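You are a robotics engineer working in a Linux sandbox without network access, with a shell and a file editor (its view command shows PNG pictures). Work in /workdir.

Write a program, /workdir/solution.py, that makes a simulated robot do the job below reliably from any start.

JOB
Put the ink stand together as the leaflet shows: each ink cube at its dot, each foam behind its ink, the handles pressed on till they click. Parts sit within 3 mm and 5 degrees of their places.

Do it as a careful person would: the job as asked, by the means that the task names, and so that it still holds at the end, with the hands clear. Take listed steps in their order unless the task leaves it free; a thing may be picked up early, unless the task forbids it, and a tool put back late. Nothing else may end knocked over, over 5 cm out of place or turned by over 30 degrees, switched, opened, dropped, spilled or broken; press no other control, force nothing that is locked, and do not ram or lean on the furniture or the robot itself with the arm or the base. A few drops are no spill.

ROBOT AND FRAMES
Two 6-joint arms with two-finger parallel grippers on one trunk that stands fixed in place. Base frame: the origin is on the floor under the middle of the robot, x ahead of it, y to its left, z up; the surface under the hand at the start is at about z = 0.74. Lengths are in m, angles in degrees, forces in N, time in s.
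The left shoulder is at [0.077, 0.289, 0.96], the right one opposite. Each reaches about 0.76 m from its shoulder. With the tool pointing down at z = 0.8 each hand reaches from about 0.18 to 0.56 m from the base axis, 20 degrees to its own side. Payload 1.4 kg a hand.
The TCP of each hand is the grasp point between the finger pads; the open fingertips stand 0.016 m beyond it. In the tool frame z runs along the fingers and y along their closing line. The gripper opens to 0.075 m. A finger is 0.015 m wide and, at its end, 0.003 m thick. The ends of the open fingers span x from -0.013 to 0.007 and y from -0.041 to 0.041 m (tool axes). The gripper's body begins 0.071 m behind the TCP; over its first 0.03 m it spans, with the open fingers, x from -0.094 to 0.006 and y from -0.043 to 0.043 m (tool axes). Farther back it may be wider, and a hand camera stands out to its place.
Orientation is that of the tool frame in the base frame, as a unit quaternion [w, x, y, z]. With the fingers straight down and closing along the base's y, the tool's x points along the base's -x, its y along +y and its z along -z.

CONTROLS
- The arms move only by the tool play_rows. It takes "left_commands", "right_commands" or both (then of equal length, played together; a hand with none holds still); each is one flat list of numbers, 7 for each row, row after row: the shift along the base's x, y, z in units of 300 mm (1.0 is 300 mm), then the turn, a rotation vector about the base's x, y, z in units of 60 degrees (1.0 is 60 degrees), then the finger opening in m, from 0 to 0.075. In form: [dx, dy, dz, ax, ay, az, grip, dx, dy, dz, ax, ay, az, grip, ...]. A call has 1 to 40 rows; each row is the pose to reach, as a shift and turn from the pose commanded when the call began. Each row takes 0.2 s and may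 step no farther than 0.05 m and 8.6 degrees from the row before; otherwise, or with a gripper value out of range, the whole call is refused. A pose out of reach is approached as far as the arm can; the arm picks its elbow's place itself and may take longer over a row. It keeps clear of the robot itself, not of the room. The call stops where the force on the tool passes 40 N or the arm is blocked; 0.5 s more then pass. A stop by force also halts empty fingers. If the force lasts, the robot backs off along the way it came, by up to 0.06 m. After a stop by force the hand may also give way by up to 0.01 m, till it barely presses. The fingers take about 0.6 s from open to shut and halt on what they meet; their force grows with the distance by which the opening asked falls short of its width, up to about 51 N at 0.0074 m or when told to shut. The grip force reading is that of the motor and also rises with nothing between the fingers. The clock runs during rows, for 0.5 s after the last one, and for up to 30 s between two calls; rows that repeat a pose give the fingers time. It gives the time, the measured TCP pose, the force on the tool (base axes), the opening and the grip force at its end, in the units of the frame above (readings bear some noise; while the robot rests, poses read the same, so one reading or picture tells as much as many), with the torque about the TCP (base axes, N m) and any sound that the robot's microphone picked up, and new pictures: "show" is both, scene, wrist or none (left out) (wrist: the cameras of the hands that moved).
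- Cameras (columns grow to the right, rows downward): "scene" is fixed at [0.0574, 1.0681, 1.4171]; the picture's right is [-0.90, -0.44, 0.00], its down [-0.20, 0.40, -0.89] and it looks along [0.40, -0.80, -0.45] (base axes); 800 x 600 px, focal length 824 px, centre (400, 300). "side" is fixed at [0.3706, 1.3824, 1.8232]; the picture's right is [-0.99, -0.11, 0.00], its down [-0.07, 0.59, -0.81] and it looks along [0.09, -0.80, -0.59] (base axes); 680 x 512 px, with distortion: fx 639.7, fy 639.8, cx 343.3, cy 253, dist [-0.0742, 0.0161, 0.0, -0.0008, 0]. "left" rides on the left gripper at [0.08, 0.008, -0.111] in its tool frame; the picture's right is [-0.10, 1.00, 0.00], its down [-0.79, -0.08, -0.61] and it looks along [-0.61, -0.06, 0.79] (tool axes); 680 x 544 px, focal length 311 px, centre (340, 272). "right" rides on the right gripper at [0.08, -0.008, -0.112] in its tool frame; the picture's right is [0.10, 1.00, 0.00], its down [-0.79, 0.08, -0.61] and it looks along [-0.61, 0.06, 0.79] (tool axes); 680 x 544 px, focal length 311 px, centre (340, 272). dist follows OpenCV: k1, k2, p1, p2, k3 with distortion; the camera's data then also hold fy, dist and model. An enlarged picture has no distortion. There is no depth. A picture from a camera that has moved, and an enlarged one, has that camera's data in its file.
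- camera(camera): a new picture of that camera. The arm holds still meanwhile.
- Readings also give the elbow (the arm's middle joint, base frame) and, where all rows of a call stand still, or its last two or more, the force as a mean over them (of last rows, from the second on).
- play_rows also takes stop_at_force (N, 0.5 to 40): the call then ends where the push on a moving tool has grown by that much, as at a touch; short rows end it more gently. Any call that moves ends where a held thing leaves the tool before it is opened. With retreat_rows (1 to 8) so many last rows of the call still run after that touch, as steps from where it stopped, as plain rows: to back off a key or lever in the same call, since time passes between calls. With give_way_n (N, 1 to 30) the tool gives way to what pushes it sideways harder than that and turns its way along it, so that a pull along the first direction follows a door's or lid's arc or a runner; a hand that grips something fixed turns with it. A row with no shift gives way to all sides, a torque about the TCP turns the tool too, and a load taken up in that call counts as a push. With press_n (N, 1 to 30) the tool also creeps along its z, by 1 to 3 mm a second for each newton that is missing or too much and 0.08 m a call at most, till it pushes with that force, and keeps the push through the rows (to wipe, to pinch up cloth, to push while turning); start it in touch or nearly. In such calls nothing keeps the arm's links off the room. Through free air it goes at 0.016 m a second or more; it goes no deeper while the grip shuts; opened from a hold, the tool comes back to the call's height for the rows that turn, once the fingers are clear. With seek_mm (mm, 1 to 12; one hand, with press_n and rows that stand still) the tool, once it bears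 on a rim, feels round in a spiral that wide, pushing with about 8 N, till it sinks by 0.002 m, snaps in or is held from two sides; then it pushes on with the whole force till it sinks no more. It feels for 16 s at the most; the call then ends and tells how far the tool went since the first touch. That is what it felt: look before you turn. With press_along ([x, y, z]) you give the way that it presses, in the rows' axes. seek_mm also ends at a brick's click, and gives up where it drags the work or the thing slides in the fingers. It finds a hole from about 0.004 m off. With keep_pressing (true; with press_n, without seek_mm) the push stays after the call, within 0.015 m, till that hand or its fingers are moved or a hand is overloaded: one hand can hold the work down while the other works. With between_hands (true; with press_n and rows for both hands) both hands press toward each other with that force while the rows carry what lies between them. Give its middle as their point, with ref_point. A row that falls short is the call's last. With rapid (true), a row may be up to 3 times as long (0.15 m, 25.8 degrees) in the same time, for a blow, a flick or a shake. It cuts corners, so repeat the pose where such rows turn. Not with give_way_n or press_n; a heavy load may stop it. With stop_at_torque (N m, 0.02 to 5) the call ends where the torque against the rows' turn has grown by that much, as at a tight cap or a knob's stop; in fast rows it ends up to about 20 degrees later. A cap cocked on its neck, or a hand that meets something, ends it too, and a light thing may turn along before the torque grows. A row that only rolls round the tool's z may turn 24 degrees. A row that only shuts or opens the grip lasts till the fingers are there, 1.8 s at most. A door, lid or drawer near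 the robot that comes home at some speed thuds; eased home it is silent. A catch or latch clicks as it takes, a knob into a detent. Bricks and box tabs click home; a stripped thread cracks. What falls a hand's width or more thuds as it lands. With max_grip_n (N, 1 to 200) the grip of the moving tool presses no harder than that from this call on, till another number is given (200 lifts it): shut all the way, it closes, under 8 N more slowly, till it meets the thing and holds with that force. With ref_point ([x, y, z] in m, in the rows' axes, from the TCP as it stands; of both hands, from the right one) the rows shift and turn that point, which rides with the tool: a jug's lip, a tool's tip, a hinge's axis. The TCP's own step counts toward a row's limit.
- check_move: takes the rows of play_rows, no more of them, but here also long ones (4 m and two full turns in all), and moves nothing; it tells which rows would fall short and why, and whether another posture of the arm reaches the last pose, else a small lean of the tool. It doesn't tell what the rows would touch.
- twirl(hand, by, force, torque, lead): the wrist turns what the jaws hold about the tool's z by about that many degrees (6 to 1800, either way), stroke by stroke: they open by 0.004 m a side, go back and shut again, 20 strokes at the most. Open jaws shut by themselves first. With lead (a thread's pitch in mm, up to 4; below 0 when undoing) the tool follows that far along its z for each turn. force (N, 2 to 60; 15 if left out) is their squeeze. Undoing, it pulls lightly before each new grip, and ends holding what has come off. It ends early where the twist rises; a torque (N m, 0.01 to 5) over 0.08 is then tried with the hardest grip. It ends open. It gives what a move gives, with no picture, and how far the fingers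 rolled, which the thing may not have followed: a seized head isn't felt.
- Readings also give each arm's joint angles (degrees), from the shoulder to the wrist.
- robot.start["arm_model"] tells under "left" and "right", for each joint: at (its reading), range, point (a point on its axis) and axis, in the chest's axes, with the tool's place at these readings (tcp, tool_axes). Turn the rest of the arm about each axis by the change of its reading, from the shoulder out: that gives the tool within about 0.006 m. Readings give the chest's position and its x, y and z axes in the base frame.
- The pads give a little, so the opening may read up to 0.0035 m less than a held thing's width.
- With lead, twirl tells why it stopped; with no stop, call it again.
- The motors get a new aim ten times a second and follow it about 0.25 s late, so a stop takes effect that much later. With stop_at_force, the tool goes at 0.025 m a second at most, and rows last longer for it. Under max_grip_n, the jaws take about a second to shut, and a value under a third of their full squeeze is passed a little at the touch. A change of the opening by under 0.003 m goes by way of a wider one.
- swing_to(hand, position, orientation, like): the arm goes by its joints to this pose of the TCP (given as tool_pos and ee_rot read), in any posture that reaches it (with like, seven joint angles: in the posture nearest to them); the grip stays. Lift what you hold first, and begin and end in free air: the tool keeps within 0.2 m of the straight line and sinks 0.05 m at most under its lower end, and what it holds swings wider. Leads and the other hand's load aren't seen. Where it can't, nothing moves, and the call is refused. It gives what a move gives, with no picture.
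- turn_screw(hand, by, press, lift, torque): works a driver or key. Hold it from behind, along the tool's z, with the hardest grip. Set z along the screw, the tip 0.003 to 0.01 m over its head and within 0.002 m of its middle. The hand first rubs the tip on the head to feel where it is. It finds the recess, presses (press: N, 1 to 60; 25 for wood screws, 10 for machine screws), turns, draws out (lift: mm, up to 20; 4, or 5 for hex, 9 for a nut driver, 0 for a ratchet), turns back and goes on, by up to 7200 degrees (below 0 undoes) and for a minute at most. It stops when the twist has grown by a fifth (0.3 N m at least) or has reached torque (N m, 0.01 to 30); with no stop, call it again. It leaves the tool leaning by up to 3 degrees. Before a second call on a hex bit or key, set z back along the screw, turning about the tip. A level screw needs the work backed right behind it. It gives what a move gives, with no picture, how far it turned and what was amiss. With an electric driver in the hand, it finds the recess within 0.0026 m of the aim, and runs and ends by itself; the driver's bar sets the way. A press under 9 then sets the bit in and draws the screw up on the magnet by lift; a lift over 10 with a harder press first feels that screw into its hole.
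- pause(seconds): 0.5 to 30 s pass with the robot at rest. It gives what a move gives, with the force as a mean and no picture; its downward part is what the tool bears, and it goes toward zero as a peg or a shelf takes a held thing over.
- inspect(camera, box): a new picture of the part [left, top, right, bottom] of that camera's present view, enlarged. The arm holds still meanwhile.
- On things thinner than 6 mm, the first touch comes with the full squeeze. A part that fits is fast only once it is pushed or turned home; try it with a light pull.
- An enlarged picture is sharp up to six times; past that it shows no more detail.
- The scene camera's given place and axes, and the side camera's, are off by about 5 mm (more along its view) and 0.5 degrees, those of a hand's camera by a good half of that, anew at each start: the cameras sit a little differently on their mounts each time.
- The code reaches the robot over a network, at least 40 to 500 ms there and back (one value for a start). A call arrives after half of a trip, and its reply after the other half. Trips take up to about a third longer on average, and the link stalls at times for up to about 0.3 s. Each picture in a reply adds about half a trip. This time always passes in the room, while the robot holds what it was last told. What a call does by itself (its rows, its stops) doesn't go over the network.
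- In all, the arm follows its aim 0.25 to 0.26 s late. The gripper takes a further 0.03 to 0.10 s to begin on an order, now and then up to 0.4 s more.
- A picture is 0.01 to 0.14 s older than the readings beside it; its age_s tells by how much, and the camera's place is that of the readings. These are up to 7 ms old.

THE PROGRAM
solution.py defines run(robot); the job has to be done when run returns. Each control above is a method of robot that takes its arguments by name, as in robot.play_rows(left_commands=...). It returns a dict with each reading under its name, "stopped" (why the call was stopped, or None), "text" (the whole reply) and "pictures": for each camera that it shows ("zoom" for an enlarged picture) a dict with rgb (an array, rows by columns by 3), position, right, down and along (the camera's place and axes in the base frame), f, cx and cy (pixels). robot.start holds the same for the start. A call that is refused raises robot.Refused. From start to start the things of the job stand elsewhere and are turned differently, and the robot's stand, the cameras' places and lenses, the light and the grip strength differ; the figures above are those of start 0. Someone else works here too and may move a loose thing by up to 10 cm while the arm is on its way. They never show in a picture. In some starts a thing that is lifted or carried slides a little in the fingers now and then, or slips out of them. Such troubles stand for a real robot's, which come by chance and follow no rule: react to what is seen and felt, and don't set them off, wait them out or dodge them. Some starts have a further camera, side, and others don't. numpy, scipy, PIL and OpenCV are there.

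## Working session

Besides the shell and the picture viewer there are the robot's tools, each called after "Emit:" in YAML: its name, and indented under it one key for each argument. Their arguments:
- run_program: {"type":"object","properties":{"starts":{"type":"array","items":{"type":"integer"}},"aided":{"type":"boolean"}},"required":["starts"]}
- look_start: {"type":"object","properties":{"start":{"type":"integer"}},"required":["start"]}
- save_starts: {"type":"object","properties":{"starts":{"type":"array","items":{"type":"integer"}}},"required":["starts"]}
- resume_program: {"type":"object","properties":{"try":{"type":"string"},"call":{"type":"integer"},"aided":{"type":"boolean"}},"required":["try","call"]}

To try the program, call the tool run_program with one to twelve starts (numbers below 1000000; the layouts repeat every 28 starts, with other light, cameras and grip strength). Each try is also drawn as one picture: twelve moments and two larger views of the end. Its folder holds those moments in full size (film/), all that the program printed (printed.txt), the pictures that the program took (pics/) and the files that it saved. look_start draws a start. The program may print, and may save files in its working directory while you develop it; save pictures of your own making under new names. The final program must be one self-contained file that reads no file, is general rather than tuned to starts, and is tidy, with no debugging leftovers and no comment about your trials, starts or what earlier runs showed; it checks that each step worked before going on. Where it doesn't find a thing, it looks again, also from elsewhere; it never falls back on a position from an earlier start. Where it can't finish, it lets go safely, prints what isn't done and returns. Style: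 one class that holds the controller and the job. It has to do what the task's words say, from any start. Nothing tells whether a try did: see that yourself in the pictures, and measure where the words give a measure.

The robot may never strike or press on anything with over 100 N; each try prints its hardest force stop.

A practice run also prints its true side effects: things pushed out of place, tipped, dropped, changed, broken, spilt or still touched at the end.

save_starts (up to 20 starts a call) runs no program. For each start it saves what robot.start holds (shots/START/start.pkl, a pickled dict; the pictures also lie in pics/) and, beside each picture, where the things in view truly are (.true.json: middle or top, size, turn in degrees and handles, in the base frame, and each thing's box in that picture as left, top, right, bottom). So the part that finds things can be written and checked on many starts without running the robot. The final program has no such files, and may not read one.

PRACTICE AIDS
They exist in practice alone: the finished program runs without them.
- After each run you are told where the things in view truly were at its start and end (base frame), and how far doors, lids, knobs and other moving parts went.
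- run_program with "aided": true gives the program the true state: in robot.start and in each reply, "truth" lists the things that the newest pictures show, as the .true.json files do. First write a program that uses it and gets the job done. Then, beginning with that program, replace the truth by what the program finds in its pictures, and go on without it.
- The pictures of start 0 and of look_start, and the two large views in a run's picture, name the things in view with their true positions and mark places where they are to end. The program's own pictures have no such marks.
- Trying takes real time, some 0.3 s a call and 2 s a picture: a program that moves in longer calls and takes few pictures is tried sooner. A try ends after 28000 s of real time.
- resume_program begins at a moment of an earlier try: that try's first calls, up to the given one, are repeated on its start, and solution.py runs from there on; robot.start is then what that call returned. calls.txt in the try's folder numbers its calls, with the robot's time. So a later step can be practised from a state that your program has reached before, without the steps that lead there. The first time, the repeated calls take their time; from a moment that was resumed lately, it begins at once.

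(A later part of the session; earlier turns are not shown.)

View /workdir/pics/m1.png

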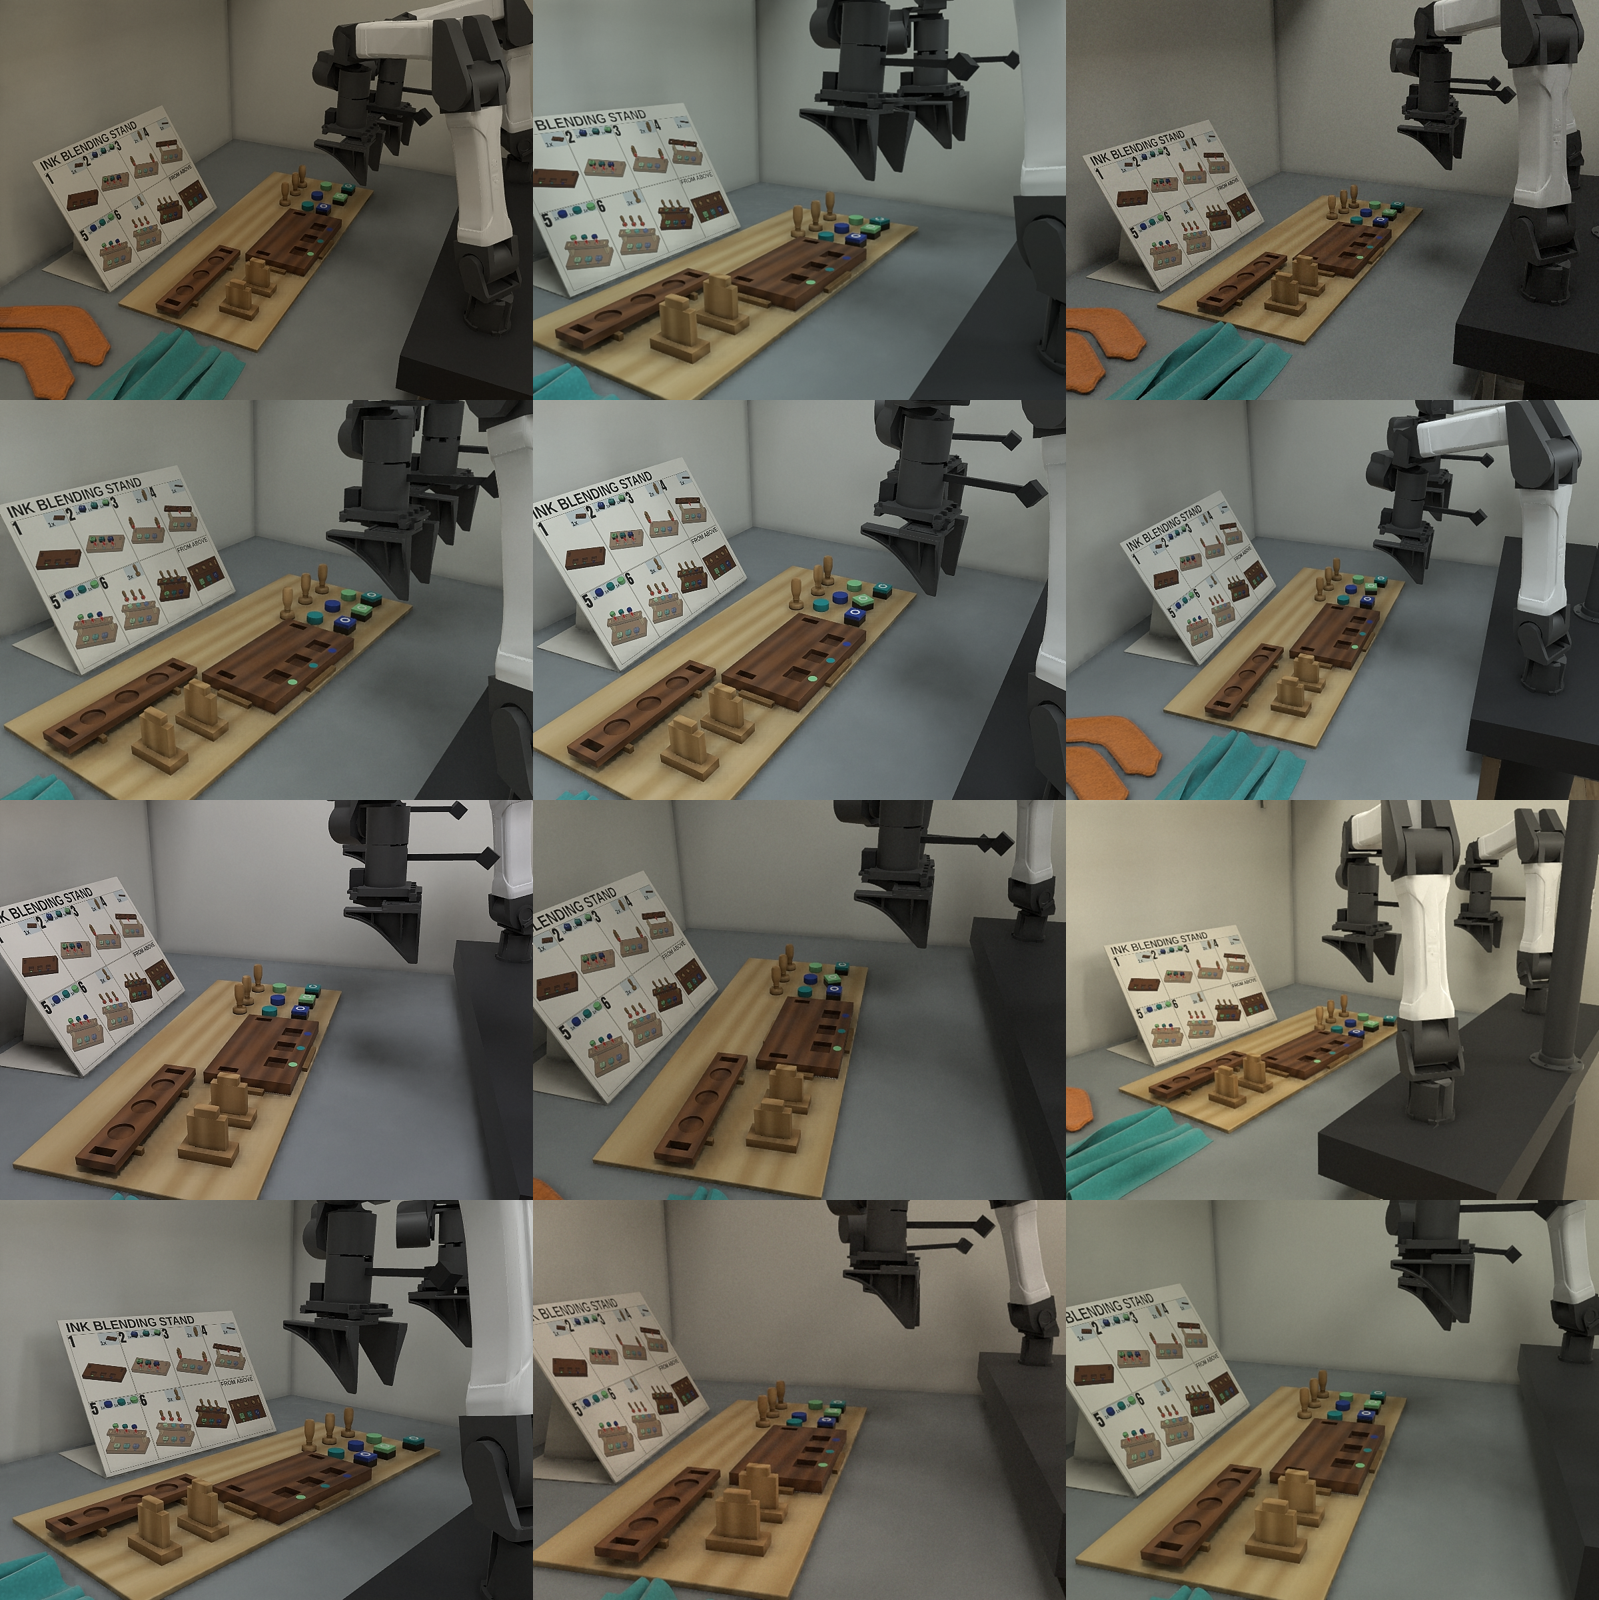

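```bash
cd /workdir; cat > solution.py <<'E'
from PIL import Image
def run(robot):
    def z(cam,box,name):
        r=robot.inspect(camera=cam,box=box)
        p=r['pictures']['zoom']
        print(name,{k:(v.shape if k=='rgb' else v) for k,v in p.items()})
        print(r['text'])
        Image.fromarray(p['rgb']).save(name+'.png')
    z('scene',[80,165,400,420],'leaf')
    z('scene',[85,190,245,310],'leaf1')
    z('scene',[220,175,380,295],'leaf2')
    z('scene',[110,290,270,410],'leaf3')
    z('scene',[240,275,400,395],'leaf4')
    z('scene',[440,330,650,460],'small')
    z('scene',[300,380,570,510],'base')
    z('scene',[70,400,370,570],'bar')
E
```

```text
(no output)
```

Emit:
run_program:
  starts: [9]

```text
start 9: the program ran to its end; ended at 7 s after 8 calls; force stops 0; side effects: none; picture: runs/003_start9/film.png
truly, at the start (base frame, m): beech upright middle [0.49, 0.245, 0.785], turned -90.0 degrees; beech upright middle [0.49, 0.325, 0.785], turned -90.0 degrees; well bar middle [0.605, 0.277, 0.765], turned -90.0 degrees; mint green ink cube middle [0.47, -0.198, 0.76], turned -90.0 degrees; mint green blending foam middle [0.535, -0.266, 0.756], turned -90.0 degrees; teal ink cube middle [0.454, -0.283, 0.76], turned 175.0 degrees; teal blending foam middle [0.535, -0.13, 0.756], turned -90.0 degrees; blue ink cube middle [0.47, -0.13, 0.76], turned -90.0 degrees; blue blending foam middle [0.535, -0.198, 0.756], turned -90.0 degrees; beech handle middle [0.6, -0.13, 0.78], turned -90.0 degrees; beech handle middle [0.6, -0.198, 0.78], turned -90.0 degrees; beech handle middle [0.6, -0.266, 0.78], turned -90.0 degrees; ink stand base middle [0.492, 0.045, 0.76], turned -90.0 degrees; ink project board middle [0.565,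 0.045, 0.751], turned -90.0 degrees
truly, at the end (base frame, m): beech upright middle [0.49, 0.245, 0.785], turned -90.0 degrees; beech upright middle [0.49, 0.325, 0.785], turned -90.0 degrees; well bar middle [0.605, 0.277, 0.765], turned -90.0 degrees; mint green ink cube middle [0.47, -0.198, 0.76], turned -90.0 degrees; mint green blending foam middle [0.535, -0.266, 0.756], turned -90.0 degrees; teal ink cube middle [0.454, -0.283, 0.76], turned 175.0 degrees; teal blending foam middle [0.535, -0.13, 0.756], turned -90.0 degrees; blue ink cube middle [0.47, -0.13, 0.76], turned -90.0 degrees; blue blending foam middle [0.535, -0.198, 0.756], turned -90.0 degrees; beech handle middle [0.6, -0.13, 0.78], turned -90.0 degrees; beech handle middle [0.6, -0.198, 0.78], turned -90.0 degrees; beech handle middle [0.6, -0.266, 0.78], turned -90.0 degrees; ink stand base middle [0.492, 0.045, 0.76], turned -90.0 degrees; ink project board middle [0.565, 0.045, 0.751], turned -90.0 degrees
leaf {'position': array([-0.0271,  0.6855,  1.0885]), 'right': array([-0.7423, -0.6701,  0.    ]), 'down': array([-0.1484,  0.1644, -0.9752]), 'along': array([ 0.6535, -0.7238, -0.2215]), 'f': 1939.4, 'cx': 776.5, 'cy': 317.6, 'age_s': 0.103, 'rgb': (600, 800, 3)}
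2.35 times; it has an f, cx and cy of its own
leaf1 {'position': array([-0.0271,  0.6855,  1.0885]), 'right': array([-0.7423, -0.6701,  0.    ]), 'down': array([-0.1484,  0.1644, -0.9752]), 'along': array([ 0.6535, -0.7238, -0.2215]), 'f': 4121.2, 'cx': 1575.0, 'cy': 550.0, 'age_s': 0.121, 'rgb': (600, 800, 3)}
5.00 times; it has an f, cx and cy of its own
leaf2 {'position': array([-0.0271,  0.6855,  1.0885]), 'right': array([-0.7423, -0.6701,  0.    ]), 'down': array([-0.1484,  0.1644, -0.9752]), 'along': array([ 0.6535, -0.7238, -0.2215]), 'f': 4121.2, 'cx': 900.0, 'cy': 625.0, 'age_s': 0.112, 'rgb': (600, 800, 3)}
5.00 times; it has an f, cx and cy of its own
leaf3 {'position': array([-0.0271,  0.6855,  1.0885]), 'right': array([-0.7423, -0.6701,  0.    ]), 'down': array([-0.1484,  0.1644, -0.9752]), 'along': array([ 0.6535, -0.7238, -0.2215]), 'f': 4121.2, 'cx': 1450.0, 'cy': 50.0, 'age_s': 0.12, 'rgb': (600, 800, 3)}
5.00 times; it has an f, cx and cy of its own
leaf4 {'position': array([-0.0271,  0.6855,  1.0885]), 'right': array([-0.7423, -0.6701,  0.    ]), 'down': array([-0.1484,  0.1644, -0.9752]), 'along': array([ 0.6535, -0.7238, -0.2215]), 'f': 4121.2, 'cx': 800.0, 'cy': 125.0, 'age_s': 0.102, 'rgb': (600, 800, 3)}
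5.00 times; it has an f, cx and cy of its own
small {'position': array([-0.0271,  0.6855,  1.0885]), 'right': array([-0.7423, -0.6701,  0.    ]), 'down': array([-0.1484,  0.1644, -0.9752]), 'along': array([ 0.6535, -0.7238, -0.2215]), 'f': 3140.0, 'cx': -152.4, 'cy': -61.9, 'age_s': 0.1, 'rgb': (600, 800, 3)}
3.81 times; it has an f, cx and cy of its own
base {'position': array([-0.0271,  0.6855,  1.0885]), 'right': array([-0.7423, -0.6701,  0.    ]), 'down': array([-0.1484,  0.1644, -0.9752]), 'along': array([ 0.6535, -0.7238, -0.2215]), 'f': 2442.2, 'cx': 296.3, 'cy': -129.6, 'age_s': 0.102, 'rgb': (600, 800, 3)}
2.96 times; it has an f, cx and cy of its own
bar {'position': array([-0.0271,  0.6855,  1.0885]), 'right': array([-0.7423, -0.6701,  0.    ]), 'down': array([-0.1484,  0.1644, -0.9752]), 'along': array([ 0.6535, -0.7238, -0.2215]), 'f': 2198.0, 'cx': 880.0, 'cy': -193.3, 'age_s': 0.133, 'rgb': (600, 800, 3)}
2.67 times; it has an f, cx and cy of its own
```

```bash
cd /workdir; ls -R runs/003_start9 | head -60; cat runs/003_start9/calls.txt
```

```text
runs/003_start9:
bar.png
base.png
calls.txt
film
film.png
leaf.png
leaf1.png
leaf2.png
leaf3.png
leaf4.png
pics
printed.txt
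small.png
solution.py

runs/003_start9/film:
00_0s.png
01_0s.png
02_0s.png
03_6s.png
04_6s.png
05_6s.png
06_6s.png
07_6s.png
08_6s.png
09_7s.png
10_7s.png
11_7s.png

runs/003_start9/pics:
000_left.json
000_left.png
000_right.json
000_right.png
000_scene.json
000_scene.png
000_side.json
000_side.png
001_zoom.json
001_zoom.png
002_zoom.json
002_zoom.png
003_zoom.json
003_zoom.png
004_zoom.json
004_zoom.png
005_zoom.json
005_zoom.png
006_zoom.json
006_zoom.png
007_zoom.json
007_zoom.png
009_zoom.json
009_zoom.png
1 0.3 s inspect
2 1.3 s inspect
3 2.1 s inspect
4 3.1 s inspect
5 4.1 s inspect
6 5.0 s inspect
7 5.9 s inspect
8 6.9 s inspect
```

View /workdir/runs/003_start9/leaf.png

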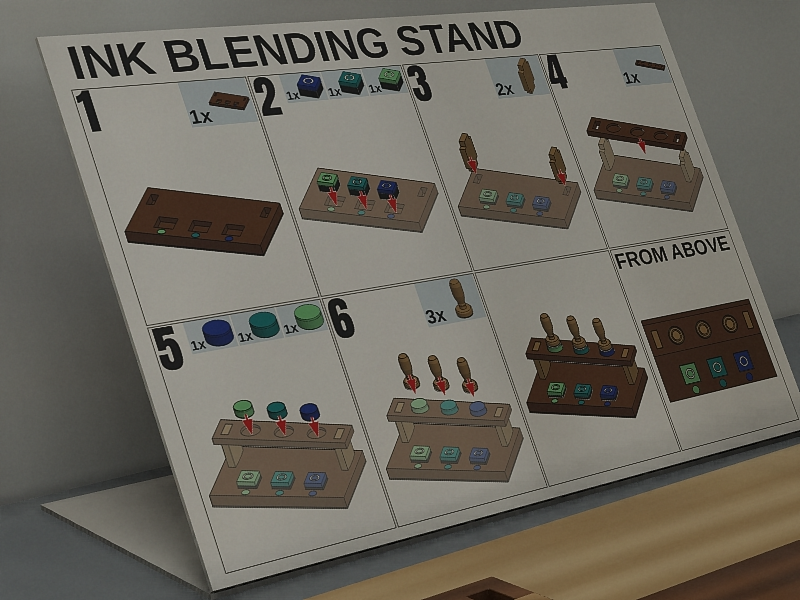

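View /workdir/runs/003_start9/leaf2.png

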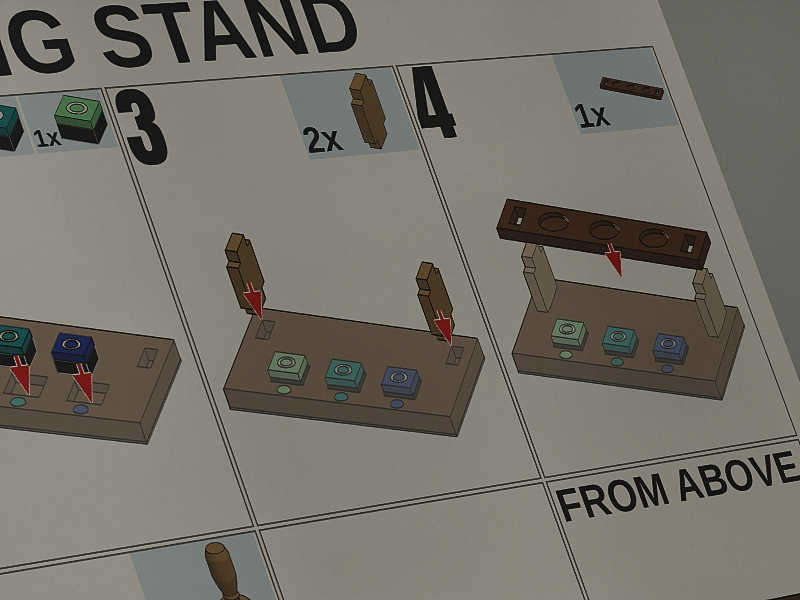

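View /workdir/runs/003_start9/leaf4.png

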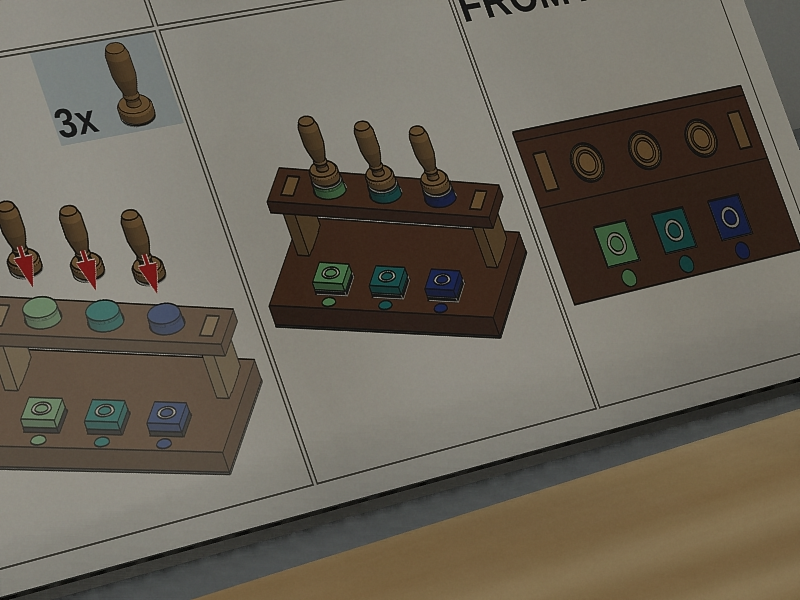

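View /workdir/runs/003_start9/small.png

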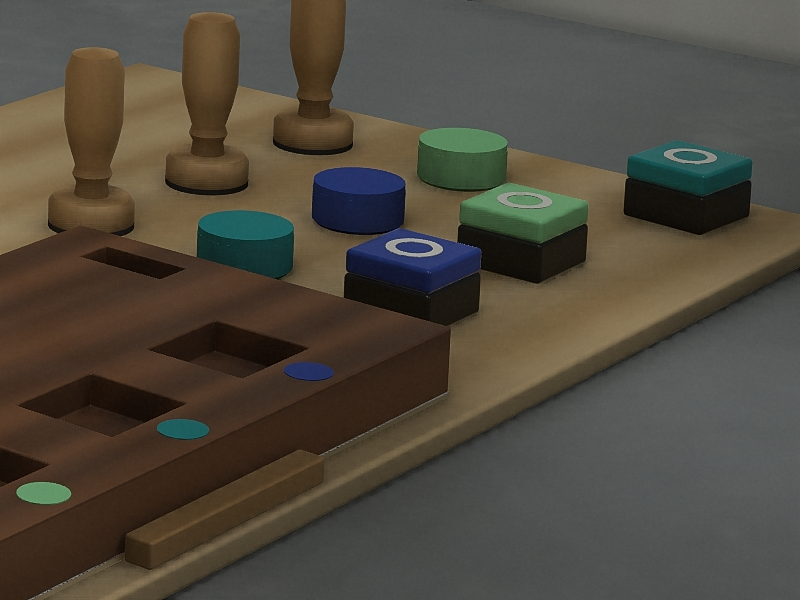

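View /workdir/runs/003_start9/base.png

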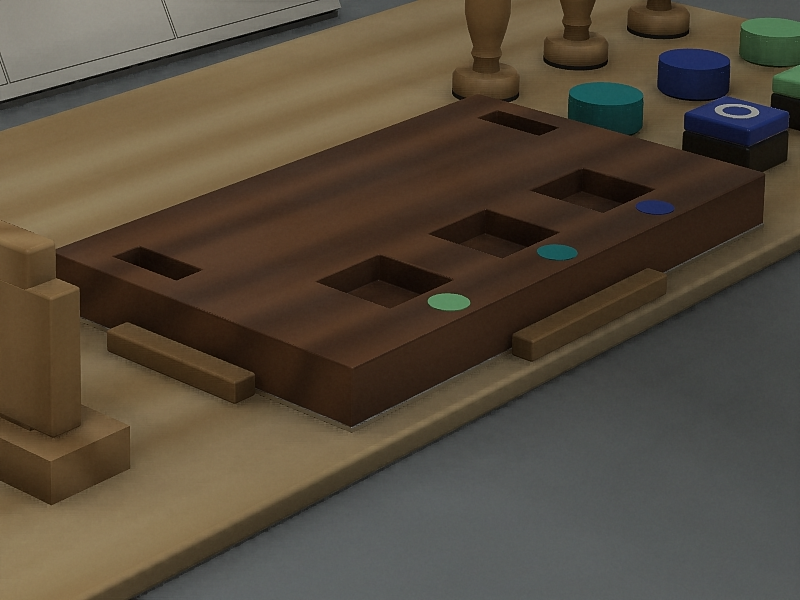

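View /workdir/runs/003_start9/bar.png

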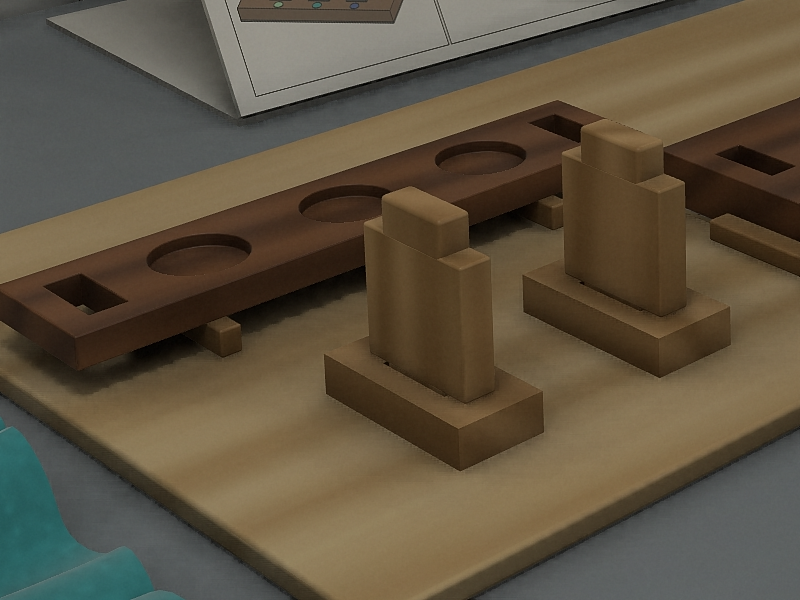

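View /workdir/runs/003_start9/film.png

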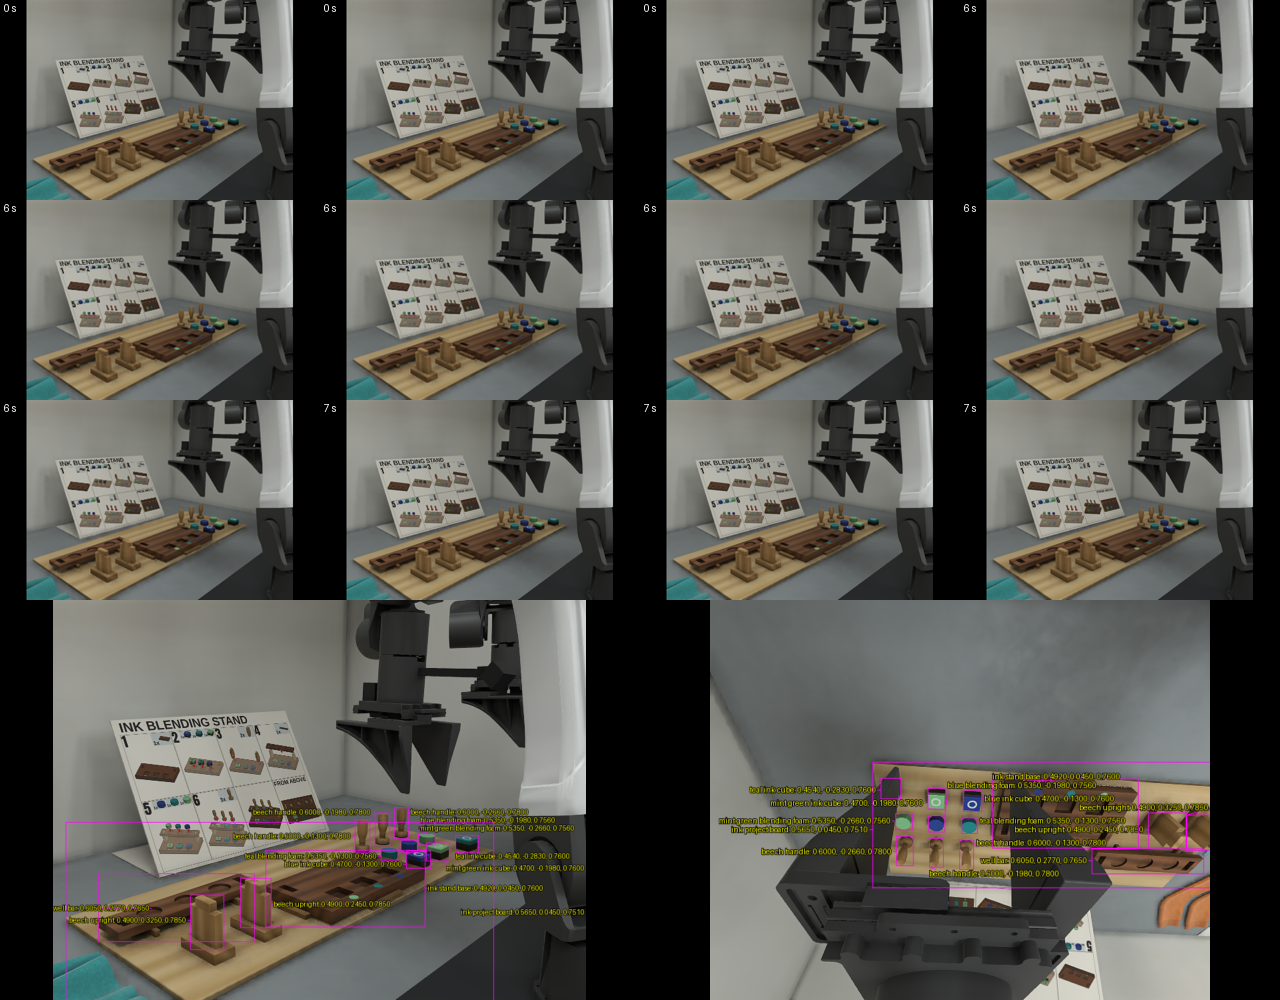

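```bash
mkdir -p /workdir/dev; cd /workdir/dev; cat > kin.py <<'E'
import numpy as np, pickle
from scipy.spatial.transform import Rotation as Ro
from scipy.optimize import least_squares
st=pickle.load(open('/workdir/shots/0/start.pkl','rb'))
AM=st['arm_model']; CH=np.array([0,0,0.96])
def fk(h,q,AM=AM):
    m=AM[h]; R=np.eye(3); t=np.zeros(3)
    for i in range(7):
        if i==2: continue
        a=np.array(m['axis'][i]); a=a/np.linalg.norm(a); p=np.array(m['point'][i])
        Ri=Ro.from_rotvec(a*np.radians(q[i]-m['at'][i])).as_matrix()
        t=R@(p-Ri@p)+t; R=R@Ri
    return R@np.array(m['tcp'])+t+CH, R@np.array(m['tool_axes']).T
def ori(yaw,lean):
    return Ro.from_euler('z',yaw,degrees=True).as_matrix()@Ro.from_euler('y',-lean,degrees=True).as_matrix()@np.diag([-1.,1,-1])
def ik(h,p,R):
    m=AM[h]; rg=np.array(m['range']); idx=[0,1,3,4,5,6]
    def f(x):
        q=np.zeros(7); q[idx]=x
        P,Q=fk(h,q)
        return np.r_[(P-p)*1000,Ro.from_matrix(Q@R.T).as_rotvec()*200]
    s=least_squares(f,np.array([m['at'][0],50,70,50,90,m['at'][6]]),bounds=(np.maximum(rg[idx,0],[-999,-999,14,-999,-999,-999]),rg[idx,1]))
    return s.x,np.linalg.norm(s.fun)
if __name__=='__main__':
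    print(np.array(AM['left']['tool_axes']))
    def tab(name,h,p,yaws):
        for yaw in yaws:
            o=[]
            for lean in (0,10,20,30,40,50):
                q,e=ik(h,np.array(p),ori(yaw,lean))
                o.append(f'{lean}:'+(f'e{q[2]:.0f}' if e<0.5 else '--'))
            print(name,h,np.round(p,3),'yaw',yaw,' '.join(o))
    for y0 in (0.095,0.045,-0.005,-0.055):
        print('== y0',y0)
        tab('cube dst','right',[0.465,y0+0.055,0.785],[0,90])
        tab('cube dst mid','right',[0.465,y0,0.785],[0,90])
        tab('cube dst right','right',[0.465,y0-0.055,0.785],[0])
        tab('upr src','left',[0.49,y0+0.2,0.81],[0])
        tab('upr dst','left',[0.53,y0-0.1,0.82],[0,-90])
        tab('upr dst','left',[0.53,y0+0.1,0.82],[0])
        tab('bar src','left',[0.605,y0+0.232,0.775],[-90,90])
        tab('bar dst','left',[0.53,y0,0.84],[-90])
        tab('foam dst','right',[0.53,y0+0.055,0.85],[40])
        tab('handle src','right',[0.6,y0-0.175,0.80],[20])
        tab('handle dst','right',[0.53,y0+0.055,0.90],[40])
E
python3 kin.py
```

```text
[[-1.      0.0028 -0.0039]
 [ 0.0028  1.      0.0016]
 [ 0.0039  0.0016 -1.    ]]
== y0 0.095
cube dst right [0.465 0.15  0.785] yaw 0 0:-- 10:-- 20:-- 30:-- 40:e34 50:e55
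cube dst right [0.465 0.15  0.785] yaw 90 0:-- 10:-- 20:-- 30:-- 40:e44 50:e62
cube dst mid right [0.465 0.095 0.785] yaw 0 0:-- 10:-- 20:-- 30:e50 40:e66 50:e78
cube dst mid right [0.465 0.095 0.785] yaw 90 0:-- 10:-- 20:-- 30:e48 40:e65 50:e77
cube dst right right [0.465 0.04  0.785] yaw 0 0:-- 10:e23 20:e56 30:e72 40:e85 50:e95
upr src left [0.49  0.295 0.81 ] yaw 0 0:e66 10:e84 20:e99 30:e112 40:e124 50:e134
upr dst left [ 0.53  -0.005  0.82 ] yaw 0 0:-- 10:-- 20:e14 30:e56 40:e74 50:e87
upr dst left [ 0.53  -0.005  0.82 ] yaw -90 0:-- 10:-- 20:-- 30:e36 40:e53 50:e65
upr dst left [0.53  0.195 0.82 ] yaw 0 0:e23 10:e60 20:e79 30:e95 40:e108 50:e119
bar src left [0.605 0.327 0.775] yaw -90 0:-- 10:-- 20:-- 30:-- 40:-- 50:--
bar src left [0.605 0.327 0.775] yaw 90 0:-- 10:-- 20:-- 30:-- 40:-- 50:--
bar dst left [0.53  0.095 0.84 ] yaw -90 0:-- 10:e33 20:e48 30:e58 40:e66 50:e71
foam dst right [0.53 0.15 0.85] yaw 40 0:-- 10:-- 20:-- 30:-- 40:-- 50:e56
handle src right [ 0.6  -0.08  0.8 ] yaw 20 0:-- 10:-- 20:-- 30:e53 40:e74 50:e89
handle dst right [0.53 0.15 0.9 ] yaw 40 0:-- 10:-- 20:-- 30:-- 40:-- 50:e49
== y0 0.045
cube dst right [0.465 0.1   0.785] yaw 0 0:-- 10:-- 20:-- 30:e47 40:e64 50:e76
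cube dst right [0.465 0.1   0.785] yaw 90 0:-- 10:-- 20:-- 30:e46 40:e64 50:e76
cube dst mid right [0.465 0.045 0.785] yaw 0 0:-- 10:-- 20:e53 30:e71 40:e83 50:e94
cube dst mid right [0.465 0.045 0.785] yaw 90 0:-- 10:-- 20:e50 30:e66 40:e77 50:e86
cube dst right right [ 0.465 -0.01   0.785] yaw 0 0:-- 10:e54 20:e72 30:e86 40:e98 50:e107
upr src left [0.49  0.245 0.81 ] yaw 0 0:e65 10:e83 20:e98 30:e111 40:e123 50:e133
upr dst left [ 0.53  -0.055  0.82 ] yaw 0 0:-- 10:-- 20:-- 30:e28 40:e57 50:e73
upr dst left [ 0.53  -0.055  0.82 ] yaw -90 0:-- 10:-- 20:-- 30:-- 40:e37 50:e55
upr dst left [0.53  0.145 0.82 ] yaw 0 0:-- 10:e52 20:e73 30:e90 40:e103 50:e114
bar src left [0.605 0.277 0.775] yaw -90 0:-- 10:-- 20:-- 30:-- 40:-- 50:--
bar src left [0.605 0.277 0.775] yaw 90 0:-- 10:-- 20:-- 30:-- 40:-- 50:--
bar dst left [0.53  0.045 0.84 ] yaw -90 0:-- 10:-- 20:e30 30:e49 40:e60 50:e69
foam dst right [0.53 0.1  0.85] yaw 40 0:-- 10:-- 20:-- 30:-- 40:e52 50:e73
handle src right [ 0.6  -0.13  0.8 ] yaw 20 0:-- 10:-- 20:e29 30:e63 40:e81 50:e95
handle dst right [0.53 0.1  0.9 ] yaw 40 0:-- 10:-- 20:-- 30:-- 40:e42 50:e68
== y0 -0.005
cube dst right [0.465 0.05  0.785] yaw 0 0:-- 10:-- 20:e51 30:e69 40:e82 50:e92
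cube dst right [0.465 0.05  0.785] yaw 90 0:-- 10:-- 20:e48 30:e64 40:e76 50:e86
cube dst mid right [ 0.465 -0.005  0.785] yaw 0 0:-- 10:e52 20:e71 30:e85 40:e97 50:e106
cube dst mid right [ 0.465 -0.005  0.785] yaw 90 0:e28 10:e53 20:e67 30:e77 40:e86 50:e93
cube dst right right [ 0.465 -0.06   0.785] yaw 0 0:e48 10:e69 20:e85 30:e97 40:e108 50:e118
upr src left [0.49  0.195 0.81 ] yaw 0 0:e60 10:e79 20:e94 30:e108 40:e119 50:e130
upr dst left [ 0.53  -0.105  0.82 ] yaw 0 0:-- 10:-- 20:-- 30:-- 40:e18 50:e53
upr dst left [ 0.53  -0.105  0.82 ] yaw -90 0:-- 10:-- 20:-- 30:-- 40:-- 50:e38
upr dst left [0.53  0.095 0.82 ] yaw 0 0:-- 10:e38 20:e64 30:e82 40:e96 50:e107
bar src left [0.605 0.227 0.775] yaw -90 0:-- 10:-- 20:-- 30:-- 40:-- 50:--
bar src left [0.605 0.227 0.775] yaw 90 0:-- 10:-- 20:-- 30:-- 40:-- 50:--
bar dst left [ 0.53  -0.005  0.84 ] yaw -90 0:-- 10:-- 20:-- 30:e30 40:e51 50:e63
foam dst right [0.53 0.05 0.85] yaw 40 0:-- 10:-- 20:-- 30:e44 40:e69 50:e86
handle src right [ 0.6  -0.18  0.8 ] yaw 20 0:-- 10:-- 20:e43 30:e69 40:e86 50:e99
handle dst right [0.53 0.05 0.9 ] yaw 40 0:-- 10:-- 20:-- 30:e26 40:e62 50:e81
== y0 -0.055
cube dst right [0.465 0.    0.785] yaw 0 0:-- 10:e50 20:e70 30:e84 40:e95 50:e105
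cube dst right [0.465 0.    0.785] yaw 90 0:e20 10:e51 20:e65 30:e76 40:e85 50:e93
cube dst mid right [ 0.465 -0.055  0.785] yaw 0 0:e46 10:e68 20:e83 30:e96 40:e107 50:e117
cube dst mid right [ 0.465 -0.055  0.785] yaw 90 0:e56 10:e68 20:e78 30:e86 40:e92 50:e98
cube dst right right [ 0.465 -0.11   0.785] yaw 0 0:e61 10:e79 20:e94 30:e106 40:e117 50:e126
upr src left [0.49  0.145 0.81 ] yaw 0 0:e52 10:e73 20:e89 30:e102 40:e114 50:e124
upr dst left [ 0.53  -0.155  0.82 ] yaw 0 0:-- 10:-- 20:-- 30:-- 40:-- 50:--
upr dst left [ 0.53  -0.155  0.82 ] yaw -90 0:-- 10:-- 20:-- 30:-- 40:-- 50:--
upr dst left [0.53  0.045 0.82 ] yaw 0 0:-- 10:-- 20:e51 30:e71 40:e86 50:e98
bar src left [0.605 0.177 0.775] yaw -90 0:-- 10:-- 20:-- 30:-- 40:-- 50:--
bar src left [0.605 0.177 0.775] yaw 90 0:-- 10:-- 20:-- 30:-- 40:-- 50:--
bar dst left [ 0.53  -0.055  0.84 ] yaw -90 0:-- 10:-- 20:-- 30:-- 40:e32 50:e53
foam dst right [0.53 0.   0.85] yaw 40 0:-- 10:-- 20:e24 30:e62 40:e81 50:e95
handle src right [ 0.6  -0.23  0.8 ] yaw 20 0:-- 10:-- 20:e49 30:e72 40:e89 50:e101
handle dst right [0.53 0.   0.9 ] yaw 40 0:-- 10:-- 20:-- 30:e53 40:e75 50:e91
```

```bash
cd /workdir/dev; cat > base.py <<'E'
import numpy as np, pickle, time, cv2
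from scipy.spatial.transform import Rotation as Ro
def ori(yaw,lean,roll=0):
    return Ro.from_euler('ZYX',[yaw,-lean,roll],degrees=True).as_matrix()@np.diag([-1.,1,-1])
class Dev:
    def __init__(s,robot):
        s.robot=robot; s.r=dict(robot.start); s.log=[]
        s.cmd={h:s.pose(h) for h in ('left','right')}
        s.grip={h:s.r[h+'_opening'] for h in ('left','right')}
    def pose(s,h):
        q=s.r[h+'_ee_rot']
        return np.array(s.r[h+'_tool_pos']),Ro.from_quat([q[1],q[2],q[3],q[0]]).as_matrix()
    def rows(s,h,p,R,grip=None,step=0.03,astep=6,hold=1):
        p0,R0=s.cmd[h]; d=np.array(p)-p0; w=Ro.from_matrix(R@R0.T).as_rotvec(degrees=True)
        n=int(max(1,np.ceil(np.linalg.norm(d)/step),np.ceil(np.linalg.norm(w)/astep)))
        g=s.grip[h] if grip is None else grip
        out=[]
        for k in list(range(1,n+1))+[n]*hold:
            out+=list(d*k/n/0.3)+list(w*k/n/60)+[g]
        return [float(x) for x in out],g
    def go(s,h,p,R,grip=None,step=0.03,astep=6,hold=1,quiet=False,**kw):
        rows,g=s.rows(h,p,R,grip,step,astep,hold)
        r=s.robot.play_rows(**{h+'_commands':rows},**kw)
        s.r.update(r); s.cmd[h]=(np.array(p),R); s.grip[h]=g
        if not quiet: s.show(h)
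        return r
    def show(s,h):
        p,R=s.cmd[h]; P,Q=s.pose(h)
        print(f"t={s.r['time_s']:.1f}",h,'cmd',np.round(p,4),'err',np.round((P-p)*1000,1),np.round(Ro.from_matrix(Q@R.T).as_rotvec(degrees=True),1),'F',s.r[h+'_wrist_force'],'q',s.r[h+'_joint angles'],'op',s.r[h+'_opening'],s.r['stopped'])
    def snap(s,cam,name,box=None):
        r=s.robot.camera(camera=cam) if box is None else s.robot.inspect(camera=cam,box=box)
        p=r['pictures'][cam if box is None else 'zoom']
        pickle.dump(dict(pic=p,r={k:v for k,v in s.r.items() if k!='pictures'},cam=cam),open(name+'.pkl','wb'))
        cv2.imwrite(name+'.png',p['rgb'][...,::-1])
        return p
E
cat > e1.py <<'E'
def run(robot):
    d=Dev(robot)
    import os; print(os.getcwd(), os.path.exists('/workdir/dev/base.py'), cv2.__version__, np.__version__)
    print([m for m in dir(robot) if not m.startswith('_')])
    # reach tests
    for p,R in [([0.57,0.3,0.85],ori(0,0)),([0.58,0.3,0.80],ori(0,0)),([0.605,0.277,0.80],ori(-90,0)),([0.605,0.277,0.80],ori(-90,0,-10)),([0.605,0.277,0.80],ori(-90,0,10)),([0.53,-0.055,0.85],ori(0,35))]:
        rows,g=d.rows('left',p,R,step=1,astep=180,hold=0)
        r=robot.check_move(left_commands=rows); print(p,r['text'],[k for k in r])
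    d.go('left',[0.3,0.3,0.97],ori(0,0))
    r=d.go('right',[0.48,-0.03,0.90],ori(0,0)); print(r['text'])
    d.snap('right','a0')
    d.snap('right','a0z',[170,0,510,272])
    d.go('right',[0.47,-0.01,0.83],ori(0,20))
    d.snap('right','a1')
    d.go('right',[0.465,0.10,0.82],ori(0,35))
    d.snap('right','a2')
    d.go('right',[0.53,0.10,0.87],ori(40,45))
    d.snap('right','a3')
    d.go('right',[0.5,-0.2,0.90],ori(0,0))
    d.snap('right','a4')
    p=np.array([0.47,-0.2,0.83]);R=ori(0,20)
    d.go('right',p,R)
    d.snap('right','a5')
    for ax in range(3):
        for k in [1,1,1,1,1,1,-1,-1,-1,-1,-1,-1]:
            p=p+np.eye(3)[ax]*0.001*k
            d.go('right',p,R)
    d.go('right',[0.3,-0.3,0.95],ori(0,0))
    d.go('left',[0.52,0.28,0.92],ori(0,0))
    d.snap('left','b0')
    d.go('left',[0.5,0.05,0.9],ori(0,5))
    d.snap('left','b1')
    d.snap('left','b1z',[170,0,510,272])
    d.go('left',[0.56,0.277,0.85],ori(-90,0))
    d.snap('left','b2')
    d.snap('scene','s2')
E
cat base.py e1.py > ../solution.py
```

```text
(no output)
```

Emit:
run_program:
  starts: [9]

```text
start 9: the program ran to its end; ended at 87 s after 65 calls; force stops 0; side effects: none; picture: runs/004_start9/film.png
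truly, at the start (base frame, m): beech upright middle [0.49, 0.245, 0.785], turned -90.0 degrees; beech upright middle [0.49, 0.325, 0.785], turned -90.0 degrees; well bar middle [0.605, 0.277, 0.765], turned -90.0 degrees; mint green ink cube middle [0.47, -0.198, 0.76], turned -90.0 degrees; mint green blending foam middle [0.535, -0.266, 0.756], turned -90.0 degrees; teal ink cube middle [0.454, -0.283, 0.76], turned 175.0 degrees; teal blending foam middle [0.535, -0.13, 0.756], turned -90.0 degrees; blue ink cube middle [0.47, -0.13, 0.76], turned -90.0 degrees; blue blending foam middle [0.535, -0.198, 0.756], turned -90.0 degrees; beech handle middle [0.6, -0.13, 0.78], turned -90.0 degrees; beech handle middle [0.6, -0.198, 0.78], turned -90.0 degrees; beech handle middle [0.6, -0.266, 0.78], turned -90.0 degrees; ink stand base middle [0.492, 0.045, 0.76], turned -90.0 degrees; ink project board middle [0.565, 0.045, 0.751], turned -90.0 degrees
truly, at the end (base frame, m): beech upright middle [0.49, 0.245, 0.785], turned -90.0 degrees; beech upright middle [0.49, 0.325, 0.785], turned -90.0 degrees; well bar middle [0.605, 0.277, 0.765], turned -90.0 degrees; mint green ink cube middle [0.47, -0.198, 0.76], turned -90.0 degrees; mint green blending foam middle [0.535, -0.266, 0.756], turned -90.0 degrees; teal ink cube middle [0.454, -0.283, 0.76], turned 175.0 degrees; teal blending foam middle [0.535, -0.13, 0.756], turned -90.0 degrees; blue ink cube middle [0.47, -0.13, 0.76], turned -90.0 degrees; blue blending foam middle [0.535, -0.198, 0.756], turned -90.0 degrees; beech handle middle [0.6, -0.13, 0.78], turned -90.0 degrees; beech handle middle [0.6, -0.198, 0.78], turned -90.0 degrees; beech handle middle [0.6, -0.266, 0.78], turned -90.0 degrees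; ink project board middle [0.565, 0.045, 0.751], turned -90.0 degrees; ink stand base middle [0.492, 0.045, 0.76], turned -90.0 degrees; teal tea towel middle [0.507, 0.557, 0.749], its own corners [[0.405, 0.679, 0.741], [0.416, 0.435, 0.741], [0.596, 0.432, 0.742], [0.607, 0.677, 0.741]], 53% lying open; orange sock middle [0.779, 0.512, 0.744], its own corners (two of the hem, then the upper outer ends) [[0.638, 0.549, 0.745], [0.771, 0.446, 0.745], [0.931, 0.519, 0.746], [0.904, 0.569, 0.747]], the middle of its top edge [0.751, 0.517, 0.741], 100% lying open
 cmd [ 0.47  -0.2    0.831] err [-44.2 -28.1  19.2] [0.1 0.1 0.1] F [0.8, 0.2, -0.3] q [11.5, 19.8, 0.0, 111.6, 29.0, 93.8, 10.8] op 0.0749 None
t=58.0 right cmd [ 0.47  -0.2    0.832] err [-44.4 -28.   18.7] [0.1 0.1 0.1] F [1.3, 0.2, -0.6] q [11.5, 19.8, 0.0, 111.5, 29.2, 93.8, 10.8] op 0.0749 None
t=59.2 right cmd [ 0.47  -0.2    0.833] err [-44.2 -28.1  18.2] [0.1 0.1 0.1] F [0.9, -0.1, -0.9] q [11.5, 19.7, 0.0, 111.4, 29.2, 93.8, 10.8] op 0.0749 None
t=60.6 right cmd [ 0.47  -0.2    0.834] err [-44.4 -28.1  17.7] [0.1 0.2 0.1] F [-0.5, 1.0, -1.1] q [11.5, 19.7, 0.0, 111.3, 29.5, 93.8, 10.8] op 0.0749 None
t=61.9 right cmd [ 0.47  -0.2    0.835] err [-44.6 -28.2  18.5] [0.1 0.2 0.1] F [0.2, 0.0, -0.1] q [11.5, 19.5, 0.0, 111.2, 29.9, 93.8, 10.8] op 0.0749 None
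t=63.3 right cmd [ 0.47  -0.2    0.836] err [-44.9 -28.1  18. ] [0.1 0.3 0.1] F [-0.5, -0.7, -0.7] q [11.6, 19.4, 0.0, 111.1, 30.1, 93.8, 10.8] op 0.0749 None
t=64.5 right cmd [ 0.47  -0.2    0.835] err [-44.7 -28.5  18.9] [0.1 0.2 0.1] F [-0.8, 0.7, -1.1] q [11.5, 19.4, 0.0, 111.1, 30.0, 93.7, 10.7] op 0.0749 None
t=65.8 right cmd [ 0.47  -0.2    0.834] err [-44.4 -28.1  20. ] [0.1 0.1 0.1] F [1.3, -0.1, 0.1] q [11.5, 19.4, 0.0, 111.1, 29.9, 93.8, 10.8] op 0.0749 None
t=67.1 right cmd [ 0.47  -0.2    0.833] err [-44.  -28.3  20.8] [ 0.1 -0.   0.1] F [0.7, 1.1, 0.6] q [11.5, 19.4, 0.0, 111.2, 29.7, 93.8, 10.8] op 0.0749 None
t=68.4 right cmd [ 0.47  -0.2    0.832] err [-43.9 -28.4  21.8] [ 0.1 -0.   0.1] F [1.0, 0.6, 0.5] q [11.5, 19.4, 0.0, 111.2, 29.6, 93.7, 10.7] op 0.0749 None
t=69.8 right cmd [ 0.47  -0.2    0.831] err [-43.2 -28.   22.9] [ 0.2 -0.2  0.2] F [-0.5, -0.9, 0.1] q [11.5, 19.5, 0.0, 111.3, 29.4, 93.8, 10.8] op 0.0749 None
t=71.2 right cmd [ 0.47 -0.2   0.83] err [-42.5 -28.1  23.1] [ 0.2 -0.4  0. ] F [0.2, 0.7, 1.2] q [11.5, 19.5, 0.0, 111.4, 29.1, 93.7, 10.7] op 0.0749 None
t=73.8 right cmd [ 0.3  -0.3   0.95] err [-43.3 -27.6  19.4] [ 0.2  0.1 -0.2] F [-0.3, 0.2, -1.0] q [-6.7, -6.3, 0.0, 112.9, 73.5, 89.8, -6.5] op 0.0749 None
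t=76.3 left cmd [0.52 0.28 0.92] err [-18.6   2.2   2. ] [ 0.3 -0.5 -0.2] F [-0.4, 0.2, -0.5] q [2.2, 55.3, 0.0, 36.5, 87.8, 90.3, 2.0] op 0.0749 None
t=79.5 left cmd [0.5  0.05 0.9 ] err [-21.2  10.5   3.3] [-0.6 -0.3 -0.3] F [-3.0, 2.1, 0.0] q [28.0, 65.2, 0.0, 21.1, 88.8, 92.1, 27.8] op 0.0749 None
t=85.0 left cmd [0.56  0.277 0.85 ] err [-21.8  10.6   1.7] [-0.5  0.6 -0.1] F [3.4, -1.4, 0.2] q [6.5, 53.6, 0.0, 55.7, 71.2, 89.4, -83.6] op 0.0749 None
```

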